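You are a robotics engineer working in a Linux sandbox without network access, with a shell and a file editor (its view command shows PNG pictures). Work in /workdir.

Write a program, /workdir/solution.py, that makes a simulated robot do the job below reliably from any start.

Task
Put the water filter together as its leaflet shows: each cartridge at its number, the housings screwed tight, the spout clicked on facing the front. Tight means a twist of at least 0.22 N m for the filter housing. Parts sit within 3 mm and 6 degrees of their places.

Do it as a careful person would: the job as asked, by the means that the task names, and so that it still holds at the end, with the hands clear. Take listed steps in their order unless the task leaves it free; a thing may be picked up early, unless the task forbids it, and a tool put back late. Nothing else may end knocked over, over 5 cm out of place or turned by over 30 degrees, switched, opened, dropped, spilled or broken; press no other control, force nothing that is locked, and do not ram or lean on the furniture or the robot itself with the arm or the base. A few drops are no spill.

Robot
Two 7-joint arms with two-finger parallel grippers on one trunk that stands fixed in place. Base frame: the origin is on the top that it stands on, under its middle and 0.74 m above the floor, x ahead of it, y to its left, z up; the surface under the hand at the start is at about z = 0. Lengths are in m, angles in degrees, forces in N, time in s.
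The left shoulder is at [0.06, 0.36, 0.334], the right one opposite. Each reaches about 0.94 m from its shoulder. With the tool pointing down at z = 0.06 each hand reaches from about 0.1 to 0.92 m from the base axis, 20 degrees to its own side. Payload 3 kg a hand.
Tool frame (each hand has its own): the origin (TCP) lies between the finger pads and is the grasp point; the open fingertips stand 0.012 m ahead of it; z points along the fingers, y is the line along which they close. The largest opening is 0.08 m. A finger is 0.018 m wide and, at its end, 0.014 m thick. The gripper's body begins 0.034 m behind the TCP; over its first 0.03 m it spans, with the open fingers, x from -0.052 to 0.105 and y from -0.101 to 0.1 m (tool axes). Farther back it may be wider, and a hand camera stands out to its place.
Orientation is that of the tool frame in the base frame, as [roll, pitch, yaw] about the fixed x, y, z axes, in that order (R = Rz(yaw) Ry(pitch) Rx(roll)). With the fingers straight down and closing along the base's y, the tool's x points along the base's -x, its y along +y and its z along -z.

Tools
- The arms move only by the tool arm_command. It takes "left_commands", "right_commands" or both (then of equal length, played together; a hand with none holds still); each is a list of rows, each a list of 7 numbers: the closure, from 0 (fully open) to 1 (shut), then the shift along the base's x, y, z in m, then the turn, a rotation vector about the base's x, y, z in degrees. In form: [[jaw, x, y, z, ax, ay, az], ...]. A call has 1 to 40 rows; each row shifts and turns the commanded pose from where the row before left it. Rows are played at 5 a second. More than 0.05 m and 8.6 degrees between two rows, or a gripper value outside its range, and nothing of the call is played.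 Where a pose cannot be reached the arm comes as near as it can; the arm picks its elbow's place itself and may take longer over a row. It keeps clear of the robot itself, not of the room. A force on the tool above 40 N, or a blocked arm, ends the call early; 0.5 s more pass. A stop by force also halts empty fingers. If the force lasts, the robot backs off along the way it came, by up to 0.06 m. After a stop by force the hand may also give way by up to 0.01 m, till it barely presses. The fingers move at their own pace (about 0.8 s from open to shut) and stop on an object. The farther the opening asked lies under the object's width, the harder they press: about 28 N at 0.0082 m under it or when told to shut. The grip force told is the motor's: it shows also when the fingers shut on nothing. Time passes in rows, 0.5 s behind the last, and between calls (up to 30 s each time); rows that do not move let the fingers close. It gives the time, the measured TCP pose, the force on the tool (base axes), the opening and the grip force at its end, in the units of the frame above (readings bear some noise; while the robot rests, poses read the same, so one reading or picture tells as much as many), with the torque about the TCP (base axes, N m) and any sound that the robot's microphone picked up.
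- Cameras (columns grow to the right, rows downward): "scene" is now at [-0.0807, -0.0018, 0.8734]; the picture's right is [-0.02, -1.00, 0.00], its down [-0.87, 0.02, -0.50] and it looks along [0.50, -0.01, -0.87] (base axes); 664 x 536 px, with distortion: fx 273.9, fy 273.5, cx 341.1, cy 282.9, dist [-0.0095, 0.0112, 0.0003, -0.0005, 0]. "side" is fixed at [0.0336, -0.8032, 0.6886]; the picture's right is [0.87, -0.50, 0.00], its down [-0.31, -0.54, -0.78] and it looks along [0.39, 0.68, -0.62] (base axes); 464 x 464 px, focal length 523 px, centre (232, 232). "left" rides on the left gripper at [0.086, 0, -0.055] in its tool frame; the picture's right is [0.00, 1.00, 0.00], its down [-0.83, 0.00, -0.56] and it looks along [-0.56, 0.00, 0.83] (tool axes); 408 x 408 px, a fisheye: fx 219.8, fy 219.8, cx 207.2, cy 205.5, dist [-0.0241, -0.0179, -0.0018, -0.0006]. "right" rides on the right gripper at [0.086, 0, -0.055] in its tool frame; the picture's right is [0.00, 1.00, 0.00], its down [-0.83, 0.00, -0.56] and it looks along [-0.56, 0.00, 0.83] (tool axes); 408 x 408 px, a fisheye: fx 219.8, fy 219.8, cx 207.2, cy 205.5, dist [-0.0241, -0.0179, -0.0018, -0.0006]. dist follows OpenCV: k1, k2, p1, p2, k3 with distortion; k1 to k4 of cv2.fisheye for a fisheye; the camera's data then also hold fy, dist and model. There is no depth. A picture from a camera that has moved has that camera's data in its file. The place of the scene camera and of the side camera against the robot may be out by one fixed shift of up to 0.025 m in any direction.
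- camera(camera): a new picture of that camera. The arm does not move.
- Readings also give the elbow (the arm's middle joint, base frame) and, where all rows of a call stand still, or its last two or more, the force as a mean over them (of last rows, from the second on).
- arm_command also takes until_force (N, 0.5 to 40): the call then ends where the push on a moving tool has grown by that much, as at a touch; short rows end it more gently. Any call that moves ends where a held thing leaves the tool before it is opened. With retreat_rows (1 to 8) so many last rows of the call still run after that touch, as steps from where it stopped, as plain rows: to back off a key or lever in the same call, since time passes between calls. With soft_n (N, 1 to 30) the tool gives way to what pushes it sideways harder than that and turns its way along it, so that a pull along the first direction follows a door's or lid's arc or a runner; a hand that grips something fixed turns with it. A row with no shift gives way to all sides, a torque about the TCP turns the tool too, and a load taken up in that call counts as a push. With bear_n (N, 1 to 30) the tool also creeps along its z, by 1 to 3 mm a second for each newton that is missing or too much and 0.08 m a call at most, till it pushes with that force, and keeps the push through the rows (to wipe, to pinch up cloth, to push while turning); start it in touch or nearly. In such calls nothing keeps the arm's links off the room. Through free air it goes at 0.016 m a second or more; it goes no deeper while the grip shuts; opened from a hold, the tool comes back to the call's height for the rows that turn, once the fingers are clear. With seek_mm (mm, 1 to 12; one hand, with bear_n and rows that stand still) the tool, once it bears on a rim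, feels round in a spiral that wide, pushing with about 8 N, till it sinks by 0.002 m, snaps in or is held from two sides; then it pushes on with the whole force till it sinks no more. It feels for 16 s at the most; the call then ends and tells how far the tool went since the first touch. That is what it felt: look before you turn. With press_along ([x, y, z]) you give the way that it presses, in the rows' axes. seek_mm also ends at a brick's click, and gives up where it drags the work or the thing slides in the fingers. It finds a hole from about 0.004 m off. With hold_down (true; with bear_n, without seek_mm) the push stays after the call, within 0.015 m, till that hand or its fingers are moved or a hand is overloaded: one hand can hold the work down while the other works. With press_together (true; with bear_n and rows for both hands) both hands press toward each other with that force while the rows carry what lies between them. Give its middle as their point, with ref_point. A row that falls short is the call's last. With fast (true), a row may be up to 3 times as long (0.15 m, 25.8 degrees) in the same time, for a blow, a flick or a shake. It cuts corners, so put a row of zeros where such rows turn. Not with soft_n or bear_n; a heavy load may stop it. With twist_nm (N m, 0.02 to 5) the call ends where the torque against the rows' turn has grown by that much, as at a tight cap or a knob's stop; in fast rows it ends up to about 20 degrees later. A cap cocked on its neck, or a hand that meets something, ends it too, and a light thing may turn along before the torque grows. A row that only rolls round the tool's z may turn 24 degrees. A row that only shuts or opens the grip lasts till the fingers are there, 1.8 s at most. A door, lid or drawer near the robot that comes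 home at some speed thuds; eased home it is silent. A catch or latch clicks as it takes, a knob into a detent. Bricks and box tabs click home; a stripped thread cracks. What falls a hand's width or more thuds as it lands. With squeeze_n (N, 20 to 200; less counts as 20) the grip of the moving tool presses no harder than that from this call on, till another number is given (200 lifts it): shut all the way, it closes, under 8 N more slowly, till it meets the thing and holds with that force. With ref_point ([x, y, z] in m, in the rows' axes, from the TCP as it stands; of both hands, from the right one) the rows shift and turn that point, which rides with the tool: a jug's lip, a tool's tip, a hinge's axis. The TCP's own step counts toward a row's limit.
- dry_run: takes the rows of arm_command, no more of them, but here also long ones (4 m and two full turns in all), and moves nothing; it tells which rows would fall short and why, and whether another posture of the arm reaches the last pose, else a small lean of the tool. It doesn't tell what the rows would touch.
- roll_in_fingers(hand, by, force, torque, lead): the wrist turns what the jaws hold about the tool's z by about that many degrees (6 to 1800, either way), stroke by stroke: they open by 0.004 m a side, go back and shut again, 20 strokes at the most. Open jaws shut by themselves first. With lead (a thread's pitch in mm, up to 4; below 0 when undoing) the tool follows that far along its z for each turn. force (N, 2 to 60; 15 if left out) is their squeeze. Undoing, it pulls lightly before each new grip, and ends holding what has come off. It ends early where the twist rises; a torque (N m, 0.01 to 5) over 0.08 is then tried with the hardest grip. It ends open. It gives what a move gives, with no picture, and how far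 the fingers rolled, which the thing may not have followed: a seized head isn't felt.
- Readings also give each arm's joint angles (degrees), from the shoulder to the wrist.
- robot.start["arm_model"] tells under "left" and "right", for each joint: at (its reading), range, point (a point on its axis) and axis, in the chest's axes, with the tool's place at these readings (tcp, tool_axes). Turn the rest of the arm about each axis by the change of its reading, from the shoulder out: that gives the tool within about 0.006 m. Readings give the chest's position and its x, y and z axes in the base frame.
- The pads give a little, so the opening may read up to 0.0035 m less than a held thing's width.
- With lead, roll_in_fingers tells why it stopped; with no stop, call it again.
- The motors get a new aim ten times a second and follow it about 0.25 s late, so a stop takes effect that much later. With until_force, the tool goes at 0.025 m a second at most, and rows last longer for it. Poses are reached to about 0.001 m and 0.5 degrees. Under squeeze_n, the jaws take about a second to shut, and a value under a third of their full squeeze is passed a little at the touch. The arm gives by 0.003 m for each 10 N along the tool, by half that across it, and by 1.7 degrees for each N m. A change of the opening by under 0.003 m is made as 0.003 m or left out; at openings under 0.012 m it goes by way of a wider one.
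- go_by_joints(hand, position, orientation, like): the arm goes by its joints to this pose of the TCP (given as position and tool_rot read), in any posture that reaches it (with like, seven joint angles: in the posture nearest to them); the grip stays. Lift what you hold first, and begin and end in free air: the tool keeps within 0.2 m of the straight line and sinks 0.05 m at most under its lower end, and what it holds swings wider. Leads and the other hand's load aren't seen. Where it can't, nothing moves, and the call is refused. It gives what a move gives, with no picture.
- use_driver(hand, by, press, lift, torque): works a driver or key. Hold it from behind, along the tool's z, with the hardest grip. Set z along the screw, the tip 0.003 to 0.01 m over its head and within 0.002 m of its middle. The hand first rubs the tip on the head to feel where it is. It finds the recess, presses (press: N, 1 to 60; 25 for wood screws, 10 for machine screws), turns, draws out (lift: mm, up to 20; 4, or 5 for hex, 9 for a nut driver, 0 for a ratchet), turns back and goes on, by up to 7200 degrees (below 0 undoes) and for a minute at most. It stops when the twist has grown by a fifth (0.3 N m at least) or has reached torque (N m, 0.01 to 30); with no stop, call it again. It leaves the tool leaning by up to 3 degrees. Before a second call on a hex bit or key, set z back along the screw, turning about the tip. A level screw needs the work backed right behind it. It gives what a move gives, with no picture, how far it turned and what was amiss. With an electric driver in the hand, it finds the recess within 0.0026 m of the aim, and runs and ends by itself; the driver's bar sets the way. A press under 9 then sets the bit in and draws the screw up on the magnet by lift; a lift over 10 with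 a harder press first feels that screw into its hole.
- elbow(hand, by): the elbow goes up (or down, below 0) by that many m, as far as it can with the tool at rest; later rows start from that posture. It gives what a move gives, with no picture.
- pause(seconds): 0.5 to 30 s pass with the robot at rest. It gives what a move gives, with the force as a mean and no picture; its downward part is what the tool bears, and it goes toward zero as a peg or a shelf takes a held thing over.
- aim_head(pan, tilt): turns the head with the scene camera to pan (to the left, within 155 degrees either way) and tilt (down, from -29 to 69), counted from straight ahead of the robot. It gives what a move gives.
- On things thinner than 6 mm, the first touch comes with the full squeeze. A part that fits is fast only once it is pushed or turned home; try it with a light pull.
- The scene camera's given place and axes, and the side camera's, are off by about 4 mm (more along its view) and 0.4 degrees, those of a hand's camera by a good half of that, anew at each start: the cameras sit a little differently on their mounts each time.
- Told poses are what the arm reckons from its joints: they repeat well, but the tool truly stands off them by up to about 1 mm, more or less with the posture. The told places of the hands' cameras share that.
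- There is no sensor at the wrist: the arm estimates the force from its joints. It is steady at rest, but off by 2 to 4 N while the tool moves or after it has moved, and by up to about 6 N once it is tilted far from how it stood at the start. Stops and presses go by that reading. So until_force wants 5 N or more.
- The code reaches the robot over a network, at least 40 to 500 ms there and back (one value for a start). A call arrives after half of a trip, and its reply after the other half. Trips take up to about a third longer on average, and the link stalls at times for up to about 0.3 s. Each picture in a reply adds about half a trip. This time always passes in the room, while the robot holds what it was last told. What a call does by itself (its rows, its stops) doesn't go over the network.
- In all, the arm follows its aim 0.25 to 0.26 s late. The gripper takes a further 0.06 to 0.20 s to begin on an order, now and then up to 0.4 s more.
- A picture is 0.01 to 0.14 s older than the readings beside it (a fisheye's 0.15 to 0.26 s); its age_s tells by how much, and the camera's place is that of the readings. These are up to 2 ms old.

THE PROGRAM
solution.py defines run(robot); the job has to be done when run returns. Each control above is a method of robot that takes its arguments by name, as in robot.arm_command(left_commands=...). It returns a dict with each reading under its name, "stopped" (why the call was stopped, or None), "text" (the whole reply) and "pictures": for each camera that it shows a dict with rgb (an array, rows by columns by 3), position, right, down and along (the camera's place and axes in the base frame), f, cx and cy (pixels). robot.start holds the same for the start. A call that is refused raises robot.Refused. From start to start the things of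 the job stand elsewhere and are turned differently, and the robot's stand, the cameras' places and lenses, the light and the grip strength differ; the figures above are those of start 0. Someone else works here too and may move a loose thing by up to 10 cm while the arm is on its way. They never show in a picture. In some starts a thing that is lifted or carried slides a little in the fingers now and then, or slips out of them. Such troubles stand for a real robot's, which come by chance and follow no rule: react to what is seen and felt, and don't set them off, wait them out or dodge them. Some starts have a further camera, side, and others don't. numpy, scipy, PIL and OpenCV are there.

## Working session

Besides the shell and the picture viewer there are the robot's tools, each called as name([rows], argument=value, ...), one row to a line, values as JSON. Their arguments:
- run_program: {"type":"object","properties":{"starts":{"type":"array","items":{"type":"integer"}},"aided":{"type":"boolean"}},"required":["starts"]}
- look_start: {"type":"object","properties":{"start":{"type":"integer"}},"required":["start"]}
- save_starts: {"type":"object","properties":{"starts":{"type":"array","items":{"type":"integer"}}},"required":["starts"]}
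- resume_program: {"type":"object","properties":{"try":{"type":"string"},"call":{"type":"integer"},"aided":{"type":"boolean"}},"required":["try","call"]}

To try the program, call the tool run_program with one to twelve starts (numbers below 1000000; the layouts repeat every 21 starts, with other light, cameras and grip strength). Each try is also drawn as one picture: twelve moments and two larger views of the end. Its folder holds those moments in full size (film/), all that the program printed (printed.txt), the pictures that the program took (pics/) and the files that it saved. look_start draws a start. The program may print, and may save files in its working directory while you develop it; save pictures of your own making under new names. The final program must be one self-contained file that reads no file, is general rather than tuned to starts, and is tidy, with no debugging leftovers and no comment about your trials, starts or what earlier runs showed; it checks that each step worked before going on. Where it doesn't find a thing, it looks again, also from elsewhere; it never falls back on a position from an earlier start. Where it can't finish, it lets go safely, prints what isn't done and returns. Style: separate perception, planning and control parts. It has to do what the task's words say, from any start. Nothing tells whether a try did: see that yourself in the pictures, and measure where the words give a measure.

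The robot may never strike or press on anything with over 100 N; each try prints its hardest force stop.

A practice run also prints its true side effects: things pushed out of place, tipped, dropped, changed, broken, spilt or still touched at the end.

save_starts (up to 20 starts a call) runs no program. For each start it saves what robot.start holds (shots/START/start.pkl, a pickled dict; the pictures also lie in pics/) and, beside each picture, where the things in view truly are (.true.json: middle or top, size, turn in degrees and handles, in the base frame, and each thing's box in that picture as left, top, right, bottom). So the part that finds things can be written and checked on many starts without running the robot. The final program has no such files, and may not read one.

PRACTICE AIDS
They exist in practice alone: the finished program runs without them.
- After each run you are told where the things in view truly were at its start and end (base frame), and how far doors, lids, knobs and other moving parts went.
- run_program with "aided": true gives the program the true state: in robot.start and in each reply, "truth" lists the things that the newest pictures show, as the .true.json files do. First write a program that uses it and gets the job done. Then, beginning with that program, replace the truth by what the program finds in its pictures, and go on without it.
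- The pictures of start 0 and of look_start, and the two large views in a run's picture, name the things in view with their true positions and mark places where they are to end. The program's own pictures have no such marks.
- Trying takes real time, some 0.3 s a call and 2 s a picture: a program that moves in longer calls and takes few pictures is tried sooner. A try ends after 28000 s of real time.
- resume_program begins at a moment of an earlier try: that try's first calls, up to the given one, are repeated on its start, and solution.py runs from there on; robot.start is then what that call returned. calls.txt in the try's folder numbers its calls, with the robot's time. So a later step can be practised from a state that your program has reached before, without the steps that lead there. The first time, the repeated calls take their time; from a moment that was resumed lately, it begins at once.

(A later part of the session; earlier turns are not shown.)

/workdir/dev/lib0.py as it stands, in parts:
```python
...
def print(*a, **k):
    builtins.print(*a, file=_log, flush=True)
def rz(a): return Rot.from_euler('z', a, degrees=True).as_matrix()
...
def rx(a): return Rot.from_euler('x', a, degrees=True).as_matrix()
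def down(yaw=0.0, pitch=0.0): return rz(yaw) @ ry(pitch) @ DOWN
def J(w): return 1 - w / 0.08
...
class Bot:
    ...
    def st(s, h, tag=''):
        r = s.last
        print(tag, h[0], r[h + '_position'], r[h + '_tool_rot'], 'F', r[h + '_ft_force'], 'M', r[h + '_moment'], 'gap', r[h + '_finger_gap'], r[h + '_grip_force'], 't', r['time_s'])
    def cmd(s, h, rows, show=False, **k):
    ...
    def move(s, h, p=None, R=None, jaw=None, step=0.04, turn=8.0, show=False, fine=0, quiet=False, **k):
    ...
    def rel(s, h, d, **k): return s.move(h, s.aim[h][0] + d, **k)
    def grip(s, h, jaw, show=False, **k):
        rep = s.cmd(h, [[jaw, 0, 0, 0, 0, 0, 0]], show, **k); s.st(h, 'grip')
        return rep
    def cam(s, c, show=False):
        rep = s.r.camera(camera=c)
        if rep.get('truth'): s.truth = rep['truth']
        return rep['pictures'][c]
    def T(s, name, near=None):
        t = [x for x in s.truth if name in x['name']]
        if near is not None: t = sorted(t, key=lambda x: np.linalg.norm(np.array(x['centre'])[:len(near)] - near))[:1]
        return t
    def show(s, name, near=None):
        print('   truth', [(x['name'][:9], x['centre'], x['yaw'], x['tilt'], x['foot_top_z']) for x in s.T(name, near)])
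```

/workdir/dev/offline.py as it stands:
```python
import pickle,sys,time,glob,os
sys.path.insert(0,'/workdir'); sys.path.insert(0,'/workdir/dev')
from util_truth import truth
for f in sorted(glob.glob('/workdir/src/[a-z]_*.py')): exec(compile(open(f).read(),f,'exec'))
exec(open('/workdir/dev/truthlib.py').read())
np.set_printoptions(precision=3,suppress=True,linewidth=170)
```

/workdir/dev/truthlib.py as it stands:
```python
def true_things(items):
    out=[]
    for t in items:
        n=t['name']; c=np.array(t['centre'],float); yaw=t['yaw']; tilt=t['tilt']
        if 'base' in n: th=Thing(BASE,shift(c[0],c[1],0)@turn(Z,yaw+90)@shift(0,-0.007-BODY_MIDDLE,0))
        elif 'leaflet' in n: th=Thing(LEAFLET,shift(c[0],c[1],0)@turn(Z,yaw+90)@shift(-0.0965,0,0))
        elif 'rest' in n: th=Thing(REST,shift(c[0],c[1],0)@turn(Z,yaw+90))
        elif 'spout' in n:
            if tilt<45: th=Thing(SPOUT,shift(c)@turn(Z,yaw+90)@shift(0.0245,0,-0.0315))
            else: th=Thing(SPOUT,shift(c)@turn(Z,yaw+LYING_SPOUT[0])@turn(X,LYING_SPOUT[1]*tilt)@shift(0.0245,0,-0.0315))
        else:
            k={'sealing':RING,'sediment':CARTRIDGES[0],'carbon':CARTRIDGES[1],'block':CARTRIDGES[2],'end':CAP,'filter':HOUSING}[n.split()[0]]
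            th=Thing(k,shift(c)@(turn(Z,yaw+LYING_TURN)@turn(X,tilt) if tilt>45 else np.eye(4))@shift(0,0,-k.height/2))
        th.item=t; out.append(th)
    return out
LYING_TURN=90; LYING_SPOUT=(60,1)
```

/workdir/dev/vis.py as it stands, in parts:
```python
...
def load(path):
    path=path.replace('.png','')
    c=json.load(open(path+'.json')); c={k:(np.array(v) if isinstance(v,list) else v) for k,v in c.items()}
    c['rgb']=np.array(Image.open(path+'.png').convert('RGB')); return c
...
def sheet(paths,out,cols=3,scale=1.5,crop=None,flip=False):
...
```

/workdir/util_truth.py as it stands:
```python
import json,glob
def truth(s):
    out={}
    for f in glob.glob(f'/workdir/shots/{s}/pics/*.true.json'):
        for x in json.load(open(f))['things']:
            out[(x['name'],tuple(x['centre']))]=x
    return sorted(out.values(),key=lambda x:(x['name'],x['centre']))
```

```bash
cd /workdir && cut -c1-150 runs/018_start*/log.txt; python -c "
import sys,glob; sys.path.insert(0,'dev')
from vis import *
sheet(sorted(glob.glob('runs/018_start0/pics/0*_left.png'))[1:],'v/a.png',cols=4,scale=1.5,crop=(70,130,300,330))
"
```

```text
--- ring 0 0 0 0.0005
grip l [0.3683, 0.1907, 0.0304] [-180.0, 0.0, 179.6] F [0.0, 0.2, 0.5] M [-0.28, 0.36, -0.08] gap 0.0053 17.0 t 11.0
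   truth [('sealing r', [0.367, 0.168, 0.14], -94.0, 0, [0.138, 0.143])]
 l [0.3698, 0.0348, 0.0699] [-179.9, 0.1, -179.9] F [-3.8, 3.8, 13.7] M [-0.27, 0.15, -0.15] gap 0.0051 16.3 t 22.1
   truth [('sealing r', [0.37, 0.011, 0.06], -93.0, 0, [0.058, 0.063])]
grip l [0.3699, 0.0361, 0.0707] [-179.9, 0.0, -179.9] F [-0.6, 5.8, 4.4] M [-0.13, 0.31, 0.04] gap 0.0092 0.1 t 23.9
   truth [('sealing r', [0.371, 0.011, 0.041], -93.0, 0, [0.038, 0.043])]
   truth [('sealing r', [0.371, 0.011, 0.041], -93.0, 0, [0.038, 0.043])]
--- ring 1 0 10 0.001
grip l [0.4393, 0.187, 0.03] [-179.6, 0.0, -180.0] F [0.4, 0.3, 0.5] M [-0.23, 0.27, -0.03] gap 0.0051 15.7 t 35.4
   truth [('sealing r', [0.439, 0.164, 0.141], -93.0, 1, [0.139, 0.144])]
 l [0.3709, -0.0573, 0.0722] [170.5, -0.1, 179.7] F [-3.7, 4.7, 22.2] M [-0.52, 0.17, -0.02] gap 0.0051 16.1 t 45.2
   truth [('sealing r', [0.37, -0.079, 0.059], -94.0, 9, [0.052, 0.066])]
grip l [0.3707, -0.0555, 0.0726] [170.3, -0.1, 179.7] F [-2.4, 4.6, 3.1] M [-0.01, 0.15, -0.12] gap 0.009 0.1 t 47.4
   truth [('sealing r', [0.37, -0.078, 0.058], -94.0, 12, [0.049, 0.066])]
   truth [('sealing r', [0.369, -0.078, 0.049], -85.0, 19, [0.035, 0.064])]
--- ring 2 20 10 0.001
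grip l [0.5116, 0.1855, 0.0296] [-159.6, -0.3, 179.8] F [-0.7, -0.2, -0.2] M [-0.04, 0.23, -0.02] gap 0.006 16.9 t 59.7
   truth [('sealing r', [0.511, 0.159, 0.142], -92.0, 3, [0.137, 0.146])]
 l [0.3704, -0.1447, 0.0693] [-169.4, 0.2, 179.9] F [-0.7, -5.1, 9.6] M [-0.22, 0.1, 0.09] gap 0.006 17.3 t 70.1
   truth [('sealing r', [0.37, -0.17, 0.057], -92.0, 6, [0.052, 0.063])]
grip l [0.3703, -0.1446, 0.0693] [-169.5, 0.2, 179.8] F [0.1, -0.6, 0.4] M [-0.09, 0.13, -0.06] gap 0.0099 0.0 t 72.1
   truth [('sealing r', [0.37, -0.168, 0.049], -93.0, 17, [0.038, 0.059])]
   truth [('sealing r', [0.37, -0.168, 0.049], -93.0, 17, [0.038, 0.059])]
--- ring 0 0 0 0.0005
grip l [0.3675, 0.1915, 0.0303] [179.8, 0.1, -179.9] F [1.8, 0.9, 0.3] M [-0.13, 0.21, 0.05] gap 0.005 21.4 t 9.4
   truth [('sealing r', [0.367, 0.168, 0.141], -94.0, 1, [0.138, 0.144])]
 l [0.3697, 0.0346, 0.0698] [-179.7, 0.0, 179.7] F [-2.2, 5.0, 15.2] M [0.03, 0.16, 0.07] gap 0.005 21.6 t 20.0
   truth [('sealing r', [0.37, 0.011, 0.06], -94.0, 1, [0.057, 0.064])]
grip l [0.3698, 0.036, 0.0709] [-179.7, -0.1, 179.6] F [0.5, 6.3, 4.1] M [-0.07, 0.29, 0.1] gap 0.0095 0.1 t 21.7
   truth [('sealing r', [0.371, 0.011, 0.041], -92.0, 0, [0.038, 0.043])]
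   truth [('sealing r', [0.371, 0.011, 0.041], -92.0, 0, [0.038, 0.043])]
--- ring 1 0 10 0.001
grip l [0.4404, 0.1876, 0.0301] [179.6, -0.3, -179.7] F [0.3, -0.7, -1.2] M [0.07, -0.04, 0.09] gap 0.005 21.4 t 33.3
   truth [('sealing r', [0.44, 0.164, 0.14], -92.0, 0, [0.138, 0.143])]
 l [0.3702, -0.0594, 0.0745] [171.2, 0.1, 179.9] F [-3.5, -2.8, 25.3] M [-0.25, 0.32, 0.26] gap 0.005 21.9 t 42.8
   truth [('sealing r', [0.37, -0.081, 0.062], -92.0, 9, [0.055, 0.068])]
grip l [0.37, -0.0599, 0.0749] [171.3, 0.1, 179.9] F [0.7, 0.2, 0.5] M [-0.04, 0.02, 0.07] gap 0.01 0.2 t 44.5
   truth [('sealing r', [0.37, -0.079, 0.049], -92.0, 19, [0.038, 0.06])]
   truth [('sealing r', [0.37, -0.079, 0.049], -92.0, 19, [0.038, 0.06])]
--- ring 2 20 10 0.001
grip l [0.512, 0.1864, 0.0295] [-160.1, -0.3, -179.6] F [-0.7, -0.9, -0.6] M [0.05, -0.3, 0.17] gap 0.006 21.5 t 55.7
   truth [('sealing r', [0.512, 0.16, 0.142], -92.0, 3, [0.138, 0.146])]
 l [0.3696, -0.1424, 0.0652] [-169.9, -0.1, -179.9] F [-0.8, -1.8, 3.9] M [0.1, -0.16, 0.04] gap 0.0057 20.9 t 64.7
   truth [('sealing r', [0.37, -0.167, 0.054], -92.0, 5, [0.049, 0.059])]
grip l [0.3696, -0.1412, 0.065] [-170.1, -0.2, -179.9] F [-0.4, 2.7, 1.0] M [0.1, -0.13, -0.03] gap 0.0092 0.1 t 66.7
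   truth [('sealing r', [0.37, -0.167, 0.054], -92.0, 5, [0.049, 0.059])]
   truth [('sealing r', [0.37, -0.168, 0.048], -86.0, 14, [0.036, 0.059])]
```

View /workdir/v/a.png

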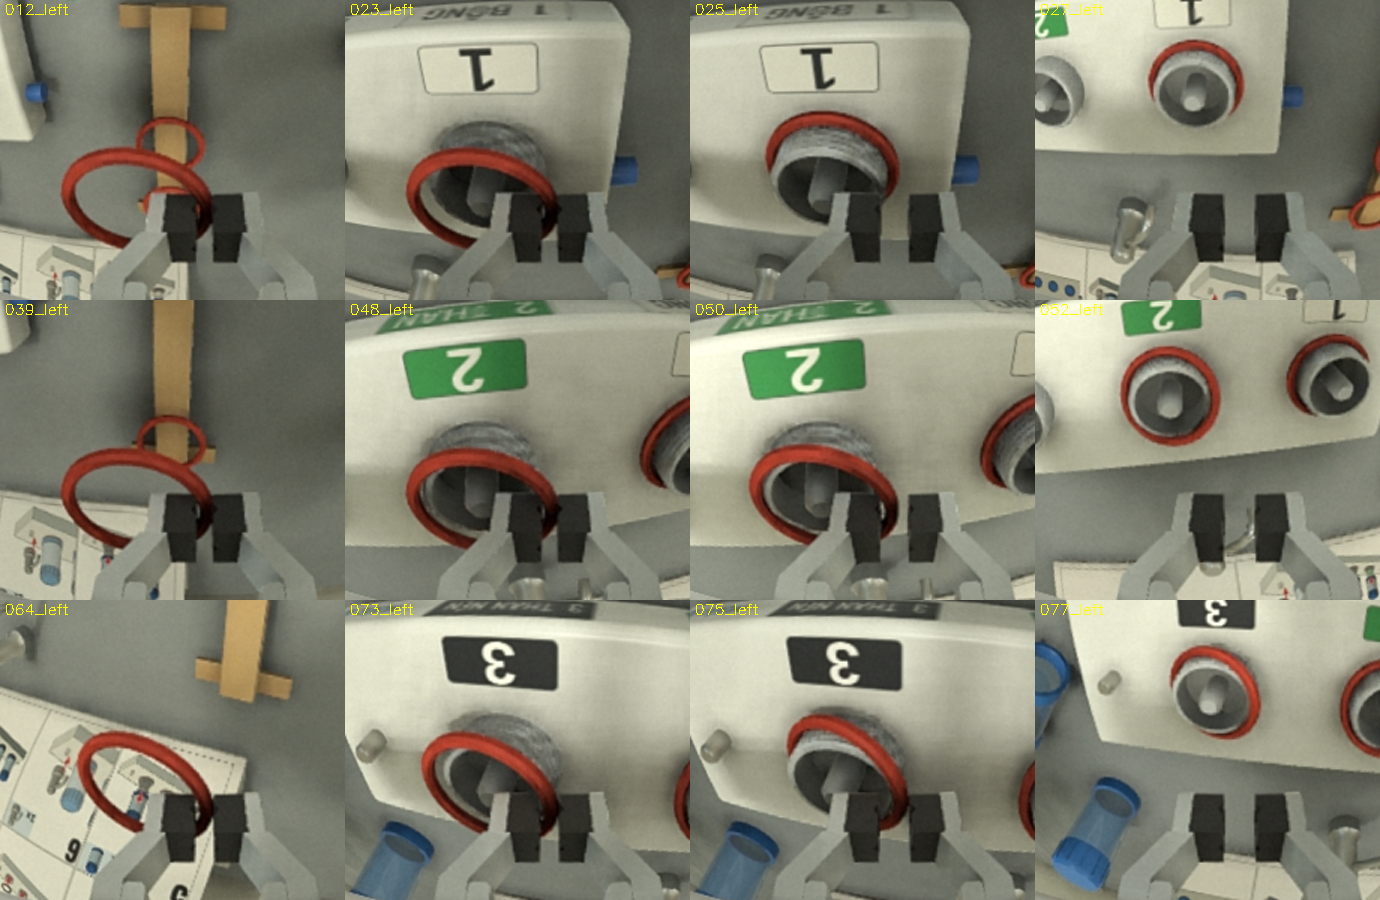

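```bash
cd /workdir && cat > dev/e14.py <<'E'
def run(robot):
    b = Bot(robot); L = 'left'
    b.move('right', [0.45, -0.40, 0.30], down(0), quiet=True)
    rings = [(0.368, 0.168), (0.44, 0.164), (0.512, 0.159)]
    NY = [0.0105, -0.0795, -0.1695]
    for i, (x, y) in enumerate(rings):
        print('--- ring', i)
        sec = np.array([x, y - 0.0232, 0.0205]); R0 = down(0)
        tcp = sec - R0[:, 2] * 0.0098
        b.move(L, tcp + [0, 0, 0.12], down(-20 if i == 0 else 0), jaw=J(0.014), quiet=True)
        if i == 0: tcp = np.array([x, y, 0.0303]) + rz(-20) @ [0, 0.0232, 0]; b.move(L, tcp + [0, 0, 0.12], quiet=True)
        b.move(L, tcp - R0[:, 2] * 0.012, fine=1, quiet=True)
        b.move(L, tcp, step=0.005, fine=2, quiet=True)
        b.grip(L, 1.0, squeeze_n=20)
        b.rel(L, [0, 0, 0.12], step=0.02, quiet=True)
        s = 1 if i == 0 else -1
        R1 = rx(10 * s) @ down(0)
        def at(r, z): return np.array([0.37, NY[i] + s * r, z]) - R1[:, 2] * 0.0098
        b.move(L, at(0.023, 0.14), R1, quiet=True)
        b.move(L, at(0.023, 0.067), fine=2, quiet=True)
        b.grip(L, J(0.0095))
        b.rel(L, [0, 0, 0.05], step=0.02, quiet=True); b.cam(L); b.show('ring', [0.37, NY[i]])
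        if b.T('ring', [0.37, NY[i]])[0]['tilt'] < 6: continue
        yaw = [0, 70, 0][i]
        b.move(L, [0.37, NY[i], 0.11], down(yaw), jaw=J(0.0435 if i < 2 else 0.036), quiet=True)
        b.move(L, [0.37, NY[i], 0.075], fine=2)
        j = J(0.0435)
        if i < 2:
            for k in range(4):
                sg = (-1) ** k
                rep = b.cmd(L, [[j, 0, 0, -0.001, 0, 0, sg * (4 if k == 0 else 8)]] * 5, until_force=20); b.st(L)
                b.cam(L); b.show('ring', [0.37, NY[i]])
        else:
            b.move(L, [0.37, NY[i], 0.066], step=0.002, until_force=6); b.cam(L); b.show('ring', [0.37, NY[i]])
            b.grip(L, J(0.046)); b.cam(L); b.show('ring', [0.37, NY[i]])
            b.move(L, [0.37, NY[i], 0.056], step=0.002, until_force=10); b.cam(L); b.show('ring', [0.37, NY[i]])
        b.move(L, [0.37, NY[i], 0.13], step=0.02, quiet=True); b.cam(L); b.show('ring', [0.37, NY[i]])
E
cat dev/lib0.py dev/e14.py > solution.py
```

```text
(no output)
```

run_program(starts=[0,42], aided=true)

```text
start 0: the program ran to its end; ended at 92 s after 78 calls; force stops 0; side effects: none; picture: runs/019_start0/film.png
truly, at the start (base frame, m): sealing ring middle [0.368, 0.168, 0.021], turned -93.0 degrees; sediment cartridge middle [0.362, 0.303, 0.048], turned -61.0 degrees; end cap middle [0.375, -0.506, 0.007], turned 13.0 degrees; sealing ring middle [0.44, 0.164, 0.021], turned -93.0 degrees; carbon cartridge middle [0.291, 0.143, 0.048], turned -48.0 degrees; end cap middle [0.478, -0.432, 0.007], turned 24.0 degrees; sealing ring middle [0.512, 0.159, 0.021], turned -93.0 degrees; block cartridge middle [0.492, 0.348, 0.048], turned 77.0 degrees; end cap middle [0.236, -0.396, 0.007], turned -145.0 degrees; filter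 housing middle [0.242, -0.228, 0.052], turned -92.0 degrees; filter housing middle [0.409, -0.342, 0.026], turned -133.0 degrees; filter housing middle [0.53, -0.291, 0.052], turned -93.0 degrees; filter spout middle [0.506, -0.053, 0.031], turned -126.0 degrees; filter leaflet middle [0.695, -0.046, 0.133], turned -92.0 degrees; seal rest middle [0.44, 0.164, 0.009], turned -93.0 degrees; water filter base middle [0.37, -0.093, 0.03], turned -90.0 degrees
truly, at the end (base frame, m): sealing ring middle [0.369, 0.012, 0.041], turned -69.0 degrees; sediment cartridge middle [0.362, 0.303, 0.048], turned -61.0 degrees; end cap middle [0.375, -0.506, 0.007], turned 13.0 degrees; sealing ring middle [0.369, -0.077, 0.041], turned -89.0 degrees; carbon cartridge middle [0.291, 0.143, 0.048], turned -48.0 degrees; end cap middle [0.478, -0.432, 0.007], turned 24.0 degrees; sealing ring middle [0.37, -0.167, 0.041], turned -94.0 degrees; block cartridge middle [0.492, 0.348, 0.048], turned 77.0 degrees; end cap middle [0.236, -0.396, 0.007], turned -145.0 degrees; filter housing middle [0.242, -0.228, 0.052], turned -92.0 degrees; filter housing middle [0.409, -0.342, 0.026], turned -133.0 degrees; filter housing middle [0.53, -0.291, 0.052], turned -93.0 degrees; filter spout middle [0.506, -0.053, 0.031], turned -126.0 degrees; water filter base middle [0.37, -0.093, 0.03], turned -90.0 degrees; filter leaflet middle [0.695, -0.046, 0.133], turned -92.0 degrees; seal rest middle [0.44, 0.164, 0.009], turned -94.0 degrees

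start 42: the program ran to its end; ended at 75 s after 71 calls; force stops 0; side effects: none; picture: runs/019_start42/film.png
truly, at the start (base frame, m): sealing ring middle [0.368, 0.168, 0.021], turned -93.0 degrees; sediment cartridge middle [0.362, 0.303, 0.048], turned -61.0 degrees; end cap middle [0.375, -0.506, 0.007], turned 13.0 degrees; sealing ring middle [0.44, 0.164, 0.021], turned -93.0 degrees; carbon cartridge middle [0.291, 0.143, 0.048], turned -48.0 degrees; end cap middle [0.478, -0.432, 0.007], turned 24.0 degrees; sealing ring middle [0.512, 0.159, 0.021], turned -93.0 degrees; block cartridge middle [0.492, 0.348, 0.048], turned 77.0 degrees; end cap middle [0.236, -0.396, 0.007], turned -145.0 degrees; filter housing middle [0.242, -0.228, 0.052], turned -92.0 degrees; filter housing middle [0.409, -0.342, 0.026], turned -133.0 degrees; filter housing middle [0.53, -0.291, 0.052], turned -93.0 degrees; filter spout middle [0.506, -0.053, 0.031], turned -126.0 degrees; filter leaflet middle [0.695, -0.046, 0.133], turned -92.0 degrees; seal rest middle [0.44, 0.164, 0.009], turned -93.0 degrees; water filter base middle [0.37, -0.093, 0.03], turned -90.0 degrees
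truly, at the end (base frame, m): sealing ring middle [0.37, 0.012, 0.041], turned -74.0 degrees; sediment cartridge middle [0.362, 0.303, 0.048], turned -61.0 degrees; end cap middle [0.375, -0.506, 0.007], turned 13.0 degrees; sealing ring middle [0.37, -0.079, 0.05], turned -94.0 degrees; carbon cartridge middle [0.291, 0.143, 0.048], turned -48.0 degrees; end cap middle [0.478, -0.432, 0.007], turned 24.0 degrees; sealing ring middle [0.51, 0.139, 0.021], turned -91.0 degrees; block cartridge middle [0.492, 0.348, 0.048], turned 77.0 degrees; end cap middle [0.236, -0.396, 0.007], turned -145.0 degrees; filter housing middle [0.242, -0.228, 0.052], turned -92.0 degrees; filter housing middle [0.409, -0.342, 0.026], turned -133.0 degrees; filter housing middle [0.53, -0.291, 0.052], turned -93.0 degrees; filter spout middle [0.506, -0.053, 0.031], turned -126.0 degrees; water filter base middle [0.37, -0.093, 0.03], turned -90.0 degrees; filter leaflet middle [0.695, -0.046, 0.133], turned -92.0 degrees; seal rest middle [0.439, 0.152, 0.009], turned -93.0 degrees
```

```bash
cd /workdir && cut -c1-130 runs/019_start*/log.txt | grep -v "^grip"; python -c "
import sys,glob; sys.path.insert(0,'dev')
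from vis import *
sheet(sorted(glob.glob('runs/019_start0/pics/[01]*_left.png'))[1:],'v/a.png',cols=6,scale=1.1,crop=(90,130,320,330))
"
```

```text
--- ring 0
   truth [('sealing r', [0.37, 0.011, 0.049], -73.0, 17, [0.039, 0.06])]
 l [0.3706, 0.0112, 0.0749] [-179.9, 0.1, -180.0] F [-0.6, -0.3, 1.3] M [-0.25, 0.19, 0.01] gap 0.0432 0.0 t 23.0
 l [0.3701, 0.0105, 0.0709] [180.0, 0.1, -160.1] F [-0.1, 0.1, 3.2] M [0.05, 0.13, -0.01] gap 0.0433 0.7 t 24.7
   truth [('sealing r', [0.37, 0.011, 0.049], -73.0, 16, [0.038, 0.06])]
 l [0.3704, 0.0108, 0.0653] [179.9, -0.1, 159.8] F [0.7, 0.2, -0.3] M [-0.19, 0.4, -0.05] gap 0.0432 0.0 t 26.7
   truth [('sealing r', [0.37, 0.012, 0.048], -72.0, 15, [0.036, 0.06])]
 l [0.3701, 0.0113, 0.06] [179.8, -0.4, -159.7] F [-0.1, 2.4, 1.6] M [-0.1, 0.25, -0.2] gap 0.0437 0.8 t 28.6
   truth [('sealing r', [0.369, 0.012, 0.041], -68.0, 0, [0.038, 0.043])]
 l [0.3702, 0.0112, 0.0553] [-179.9, -0.3, 159.8] F [0.5, 2.3, 0.7] M [-0.14, 0.32, -0.17] gap 0.0437 1.0 t 30.6
   truth [('sealing r', [0.369, 0.012, 0.041], -69.0, 0, [0.038, 0.043])]
   truth [('sealing r', [0.369, 0.012, 0.041], -69.0, 0, [0.038, 0.043])]
--- ring 1
   truth [('sealing r', [0.371, -0.081, 0.051], -95.0, 25, [0.036, 0.067])]
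 l [0.37, -0.0795, 0.0748] [179.8, 0.0, -110.0] F [-0.6, 0.3, 0.8] M [-0.13, 0.08, -0.07] gap 0.0432 0.1 t 53.5
 l [0.3698, -0.0796, 0.0699] [-179.9, -0.1, -89.9] F [0.2, -0.4, 1.2] M [0.09, 0.19, -0.01] gap 0.0432 0.0 t 55.2
   truth [('sealing r', [0.37, -0.079, 0.048], -90.0, 18, [0.035, 0.062])]
 l [0.3698, -0.0795, 0.0651] [180.0, 0.0, -130.2] F [-0.5, 0.3, 0.9] M [0.07, 0.16, 0.01] gap 0.0433 0.6 t 57.1
   truth [('sealing r', [0.369, -0.078, 0.041], -89.0, 0, [0.038, 0.043])]
 l [0.3695, -0.0795, 0.0604] [-179.7, -0.1, -89.8] F [0.3, 0.3, 0.0] M [-0.13, 0.29, 0.01] gap 0.0432 0.1 t 59.0
   truth [('sealing r', [0.369, -0.078, 0.041], -89.0, 0, [0.038, 0.043])]
 l [0.3696, -0.0795, 0.0552] [-179.9, 0.0, -130.1] F [-0.6, -0.3, 1.8] M [0.0, 0.34, -0.11] gap 0.0433 0.7 t 60.9
   truth [('sealing r', [0.369, -0.077, 0.04], -89.0, 0, [0.038, 0.043])]
   truth [('sealing r', [0.369, -0.077, 0.041], -89.0, 0, [0.038, 0.043])]
--- ring 2
   truth [('sealing r', [0.369, -0.171, 0.051], -93.0, 24, [0.036, 0.066])]
 l [0.3697, -0.1696, 0.0746] [-180.0, 0.1, 179.8] F [0.0, 0.4, 0.5] M [-0.12, 0.16, -0.04] gap 0.0362 0.0 t 84.8
  >> stopped in row 4 (left hand): the force on the tool changed by as much as was asked; the commanded pose now lies on the row's
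 l [0.3701, -0.1693, 0.0696] [179.9, 0.1, 179.8] F [-0.4, 0.8, 0.7] M [-0.15, 0.25, -0.02] gap 0.0362 0.1 t 86.5
   truth [('sealing r', [0.37, -0.169, 0.048], -94.0, 15, [0.038, 0.059])]
   truth [('sealing r', [0.37, -0.169, 0.048], -94.0, 15, [0.038, 0.059])]
 l [0.3695, -0.1696, 0.0568] [-180.0, 0.1, 179.8] F [0.1, 0.0, 0.1] M [-0.06, 0.26, -0.05] gap 0.0462 0.1 t 90.1
   truth [('sealing r', [0.37, -0.167, 0.041], -94.0, 0, [0.038, 0.043])]
   truth [('sealing r', [0.37, -0.167, 0.041], -94.0, 0, [0.038, 0.043])]
--- ring 0
   truth [('sealing r', [0.37, 0.012, 0.041], -74.0, 0, [0.038, 0.043])]
--- ring 1
   truth [('sealing r', [0.37, -0.08, 0.05], -96.0, 22, [0.036, 0.064])]
 l [0.3708, -0.0796, 0.0749] [179.6, -0.1, -110.0] F [0.6, -0.1, 0.2] M [-0.09, 0.08, -0.11] gap 0.0431 0.0 t 38.8
 l [0.3704, -0.0788, 0.0702] [179.6, -0.1, -89.8] F [0.0, -0.2, 2.0] M [-0.01, 0.04, -0.08] gap 0.0431 0.1 t 40.4
   truth [('sealing r', [0.37, -0.079, 0.05], -94.0, 21, [0.036, 0.063])]
  >> stopped in row 5 (left hand): the force on the tool changed by as much as was asked; the commanded pose now lies on the row's
 l [0.3644, -0.0866, 0.0706] [179.6, -0.5, -124.6] F [0.8, 0.2, 1.8] M [0.05, 0.26, -0.13] gap 0.0431 0.1 t 42.2
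   truth [('sealing r', [0.37, -0.079, 0.05], -94.0, 20, [0.037, 0.062])]
 l [0.3651, -0.0878, 0.067] [179.7, -0.6, -84.4] F [0.9, -2.9, 5.6] M [-0.09, -0.15, -0.1] gap 0.0431 0.4 t 43.9
   truth [('sealing r', [0.37, -0.079, 0.05], -94.0, 21, [0.038, 0.062])]
  >> stopped in row 3 (left hand): the force on the tool changed by as much as was asked; the commanded pose now lies on the row's
 l [0.3655, -0.0842, 0.0669] [179.7, -0.3, -96.3] F [1.1, 0.7, 1.9] M [-0.09, 0.2, -0.13] gap 0.0429 0.0 t 45.2
   truth [('sealing r', [0.37, -0.079, 0.05], -94.0, 21, [0.038, 0.062])]
   truth [('sealing r', [0.37, -0.079, 0.05], -94.0, 21, [0.038, 0.062])]
--- ring 2
   truth [('sealing r', [0.37, -0.079, 0.05], -94.0, 21, [0.038, 0.062])]
 l [0.3697, -0.1697, 0.0745] [179.9, -0.2, -179.8] F [0.4, 0.6, 1.0] M [-0.17, 0.13, -0.06] gap 0.0359 0.0 t 68.8
 l [0.37, -0.1698, 0.0668] [179.9, -0.1, -179.8] F [1.0, 1.4, 3.7] M [-0.15, 0.17, -0.01] gap 0.0359 0.0 t 70.3
   truth [('sealing r', [0.37, -0.079, 0.05], -94.0, 21, [0.038, 0.062])]
   truth [('sealing r', [0.37, -0.079, 0.05], -94.0, 21, [0.038, 0.062])]
 l [0.3693, -0.1703, 0.0555] [180.0, -0.1, 179.9] F [-0.2, 1.2, 1.2] M [-0.13, -0.01, 0.02] gap 0.046 0.1 t 73.2
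   truth [('sealing r', [0.37, -0.079, 0.05], -94.0, 21, [0.038, 0.062])]
   truth [('sealing r', [0.37, -0.079, 0.05], -94.0, 21, [0.038, 0.062])]
```

View /workdir/v/a.png

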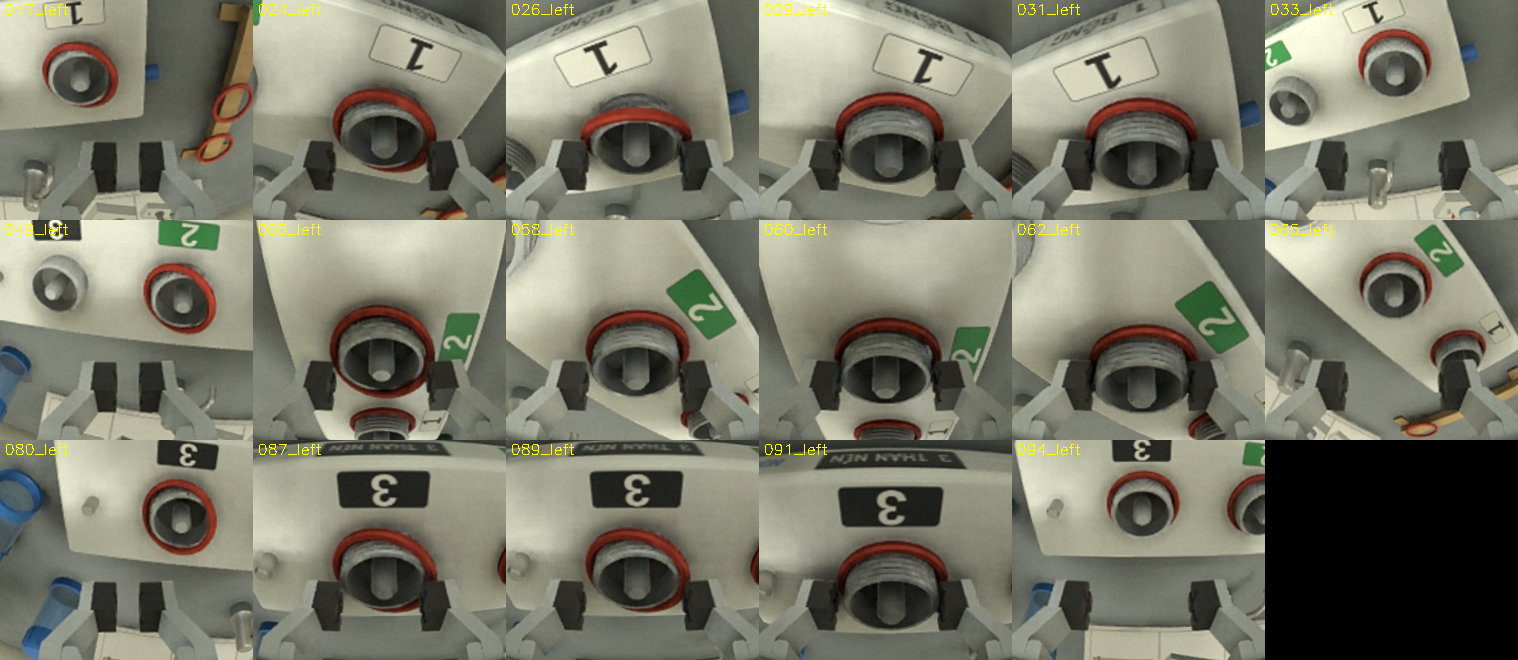

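```bash
cd /workdir && grep "^grip" runs/019_start42/log.txt | cut -c1-140; cat dev/e8.py | head -40; cut -c1-170 runs/011_start0/log.txt | tail -42; cat > /tmp/t.py <<'E'
exec(open('/workdir/dev/offline.py').read())
import collections
E=collections.defaultdict(list)
for s in range(21):
    for t in truth(s): E[t['name']].append(t['centre'])
for k,v in E.items(): print(k,len(v),np.min(v,0),np.max(v,0))
st=pickle.load(open('shots/0/start.pkl','rb')); print(st['arm_model']['left']['range'], {k:v for k,v in st['pictures']['left'].items() if k!='rgb'})
E
timeout 100 python /tmp/t.py
```

```text
grip l [0.3758, 0.19, 0.0306] [180.0, 0.1, 160.1] F [-0.4, 0.5, 3.8] M [-0.02, 0.12, 0.04] gap 0.0051 21.2 t 11.5
grip l [0.3697, 0.0317, 0.0763] [170.0, 0.1, 179.9] F [1.0, 1.2, 0.8] M [-0.15, 0.17, -0.1] gap 0.0101 0.1 t 18.0
grip l [0.44, 0.14, 0.0304] [179.8, 0.2, -179.9] F [1.2, -1.3, 4.9] M [0.14, -0.02, -0.18] gap 0.0051 20.2 t 25.7
grip l [0.3705, -0.1008, 0.0764] [-170.2, -0.1, 179.9] F [1.4, -0.9, 0.8] M [-0.07, 0.18, -0.2] gap 0.0101 0.1 t 33.0
grip l [0.5116, 0.1357, 0.0306] [179.9, 0.1, -179.8] F [-0.7, 0.4, 3.8] M [-0.05, 0.03, -0.03] gap 0.0 14.9 t 55.2
grip l [0.3702, -0.191, 0.0768] [-169.9, 0.0, 179.8] F [1.0, 0.0, 1.2] M [0.05, 0.05, -0.13] gap 0.0101 0.1 t 64.4
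grip l [0.3691, -0.1697, 0.0659] [180.0, -0.1, 179.9] F [-0.5, 0.2, 1.2] M [0.07, -0.12, -0.08] gap 0.046 0.1 t 71.4
def run(robot):
    b = Bot(robot); L = 'left'; R = 'right'
    NY = [0.0115, -0.0785, -0.1685]
    p0 = b.pose(R)[0]
    b.move(R, R=down(90), turn=8.5, quiet=True)
    done = False
    for k in range(4):
        b.grip(R, 1.0, squeeze_n=200)
        for j in range(4):
            rep = b.cmd(R, [[1, 0, 0, -0.003 * 15 / 360, 0, 0, -15]] * 3, twist_nm=0.45); b.st(R)
            if rep['stopped']: done = True; break
        b.cam(R); b.show('housing', [0.37, NY[1]]); b.show('base')
        if done: break
        b.grip(R, J(0.066))
        b.cmd(R, [[J(0.066), 0, 0, 0, 0, 0, 22.5]] * 8)
    for j in range(6):
        rep = b.cmd(R, [[1, 0, 0, 0, 0, 0, -2]] * 2 + [[1, 0, 0, 0, 0, 0, 0]] * 2); b.st(R); b.show('base')
        if abs(rep['right_moment'][2]) > 0.9: break
    b.cam(R); b.show('housing', [0.37, NY[1]]); b.show('base')
    b.grip(R, J(0.066)); b.cam(R); b.show('housing', [0.37, NY[1]]); b.show('base'); b.show('ring')
    b.rel(R, [0, 0, 0.1], quiet=True)
    b.move(R, [0.4, -0.2, 0.25], down(0), quiet=True)
    b.move(L, [0.42, 0.14, 0.25], down(-90, -35), quiet=True)
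    # spout: fingers close across the tube
    ax = np.array([0.5258, -0.0674])
    b.move(R, [*ax, 0.25], down(-36), jaw=J(0.05), quiet=True)
    b.move(R, [*ax, 0.10], quiet=True); b.cam(R)
    b.move(R, [*ax, 0.05], step=0.01, fine=2); b.cam(R)
    b.grip(R, 1.0); b.move(R, [*ax, 0.25], quiet=True); b.cam(R); b.show('spout')
    b.move(R, [0.40, -0.05, 0.27], down(90), quiet=True); b.move(L, [0.40, 0.10, 0.25], quiet=True); b.cam(L)
    b.move(R, [0.40, -0.05, 0.27], down(0), quiet=True); b.cam(L)
    b.move(R, [0.40, -0.07, 0.27], rx(50) @ down(0), quiet=True); b.cam(L); b.show('spout')
 r [0.3675, -0.0787, 0.1422] [-180.0, 0.0, -179.7] F [-0.6, 1.9, 0.5] M [-0.26, 0.03, 0.0] gap 0.0519 28.3 t 274.3
   truth [('filter ho', [0.37, -0.079, 0.104], -94.0, 0, [0.052, 0.156])]
time_s: 291.1
left_position: [0.3704, 0.14, 0.1997]
left_tool_rot: [-179.9, 34.8, 90.4]
left_ft_force: [-0.5, 0.7, -0.4]
left_mean force: [-0.52, 0.67, -0.41]
left_moment: [-0.41, 0.25, -0.06]
left_finger_gap: 0.0797
left_grip_force: 0.0
left_joint angles: [75.5, -28.3, -49.8, 167.5, 33.0, 17.7, -93.8]
left_elbow: [0.0951, 0.475, 0.6381]
right_position: [0.3694, -0.0779, 0.1406]
right_tool_rot: [179.9, 0.2, 179.8]
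right_ft_force: [-1.2, 0.4, 0.6]
right_mean force: [-1.23, -0.01, 0.57]
right_moment: [-0.07, -0.04, -0.14]
right_finger_gap: 0.066
right_grip_force: 0.1
right_joint angles: [6.8, -0.5, 35.7, 153.1, 0.5, 27.0, 42.2]
right_elbow: [0.1179, -0.3051, 0.6511]
chest position: [-0.0001, 0.0001, 0.3339]
chest axes: [[1.0, 0.0, 0.0], [0.0, 1.0, 0.0], [0.0, 0.0, 1.0]]
head pan, tilt: [-1.3, 60.3]
stops so far: 2, the hardest at 73 N
fingers rolled: 180.0
strokes: 2
 r [0.3694, -0.0779, 0.1406] [179.9, 0.2, 179.8] F [-1.2, 0.4, 0.6] M [-0.07, -0.04, -0.14] gap 0.066 0.1 t 291.1
   truth [('filter ho', [0.37, -0.079, 0.103], 85.0, 0, [0.051, 0.155])]
   truth [('water fil', [0.37, -0.094, 0.03], -90.0, 0, [0.0, 0.06])]
  >>  {'fingers rolled': 180.0, 'strokes': 2}
 r [0.3693, -0.0781, 0.139] [179.7, 0.5, 179.9] F [-1.8, 0.3, -0.1] M [-0.04, -0.14, 0.0] gap 0.0658 0.1 t 308.2
   truth [('filter ho', [0.37, -0.079, 0.101], -95.0, 0, [0.049, 0.153])]
   truth [('water fil', [0.37, -0.094, 0.03], -90.0, 0, [0.0, 0.06])]
  >>  {'fingers rolled': 180.0, 'strokes': 2}
 r [0.3693, -0.0791, 0.137] [179.9, 0.8, 179.6] F [-1.6, -0.1, 0.5] M [-0.07, -0.14, -0.03] gap 0.0658 0.0 t 325.3
   truth [('filter ho', [0.37, -0.079, 0.1], 85.0, 0, [0.048, 0.152])]
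   truth [('water fil', [0.37, -0.094, 0.03], -90.0, 0, [0.0, 0.06])]
  >>  {'fingers rolled': 180.0, 'strokes': 2}
 r [0.3701, -0.0783, 0.1366] [-179.8, 0.9, 179.6] F [-1.0, 0.7, 0.3] M [-0.07, -0.08, -0.01] gap 0.0658 0.1 t 342.1
   truth [('filter ho', [0.37, -0.079, 0.098], -96.0, 0, [0.046, 0.15])]
   truth [('water fil', [0.37, -0.094, 0.03], -90.0, 0, [0.0, 0.06])]
block cartridge 21 [0.186 0.33  0.048] [0.522 0.582 0.048]
carbon cartridge 21 [0.166 0.143 0.048] [0.35  0.409 0.048]
end cap 63 [ 0.044 -0.514  0.007] [ 0.635 -0.042  0.007]
filter housing 63 [ 0.157 -0.358  0.026] [ 0.572 -0.048  0.052]
filter leaflet 21 [ 0.571 -0.046  0.133] [0.695 0.23  0.133]
filter spout 21 [ 0.385 -0.11   0.01 ] [0.518 0.091 0.031]
seal rest 20 [0.256 0.131 0.009] [0.446 0.334 0.009]
sealing ring 63 [0.186 0.13  0.021] [0.518 0.334 0.021]
sediment cartridge 21 [0.285 0.213 0.048] [0.502 0.476 0.048]
water filter base 17 [ 0.27  -0.093  0.03 ] [0.37  0.107 0.03 ]
[[-164.0, 164.0], [-99.0, 99.0], [-164.0, 164.0], [6.0, 174.0], [-164.0, 164.0], [-33.0, 179.0], [-209.0, 119.0]] {'position': array([0.49 , 0.213, 0.355]), 'right': array([ 0.   ,  1.   , -0.001]), 'down': array([0.828, 0.   , 0.561]), 'along': array([ 0.561, -0.001, -0.828]), 'f': 219.8, 'cx': 207.2, 'cy': 205.5, 'fy': 219.8, 'dist': array([-0.024, -0.018, -0.002, -0.001]), 'model': 'fisheye', 'age_s': 0.256}
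```

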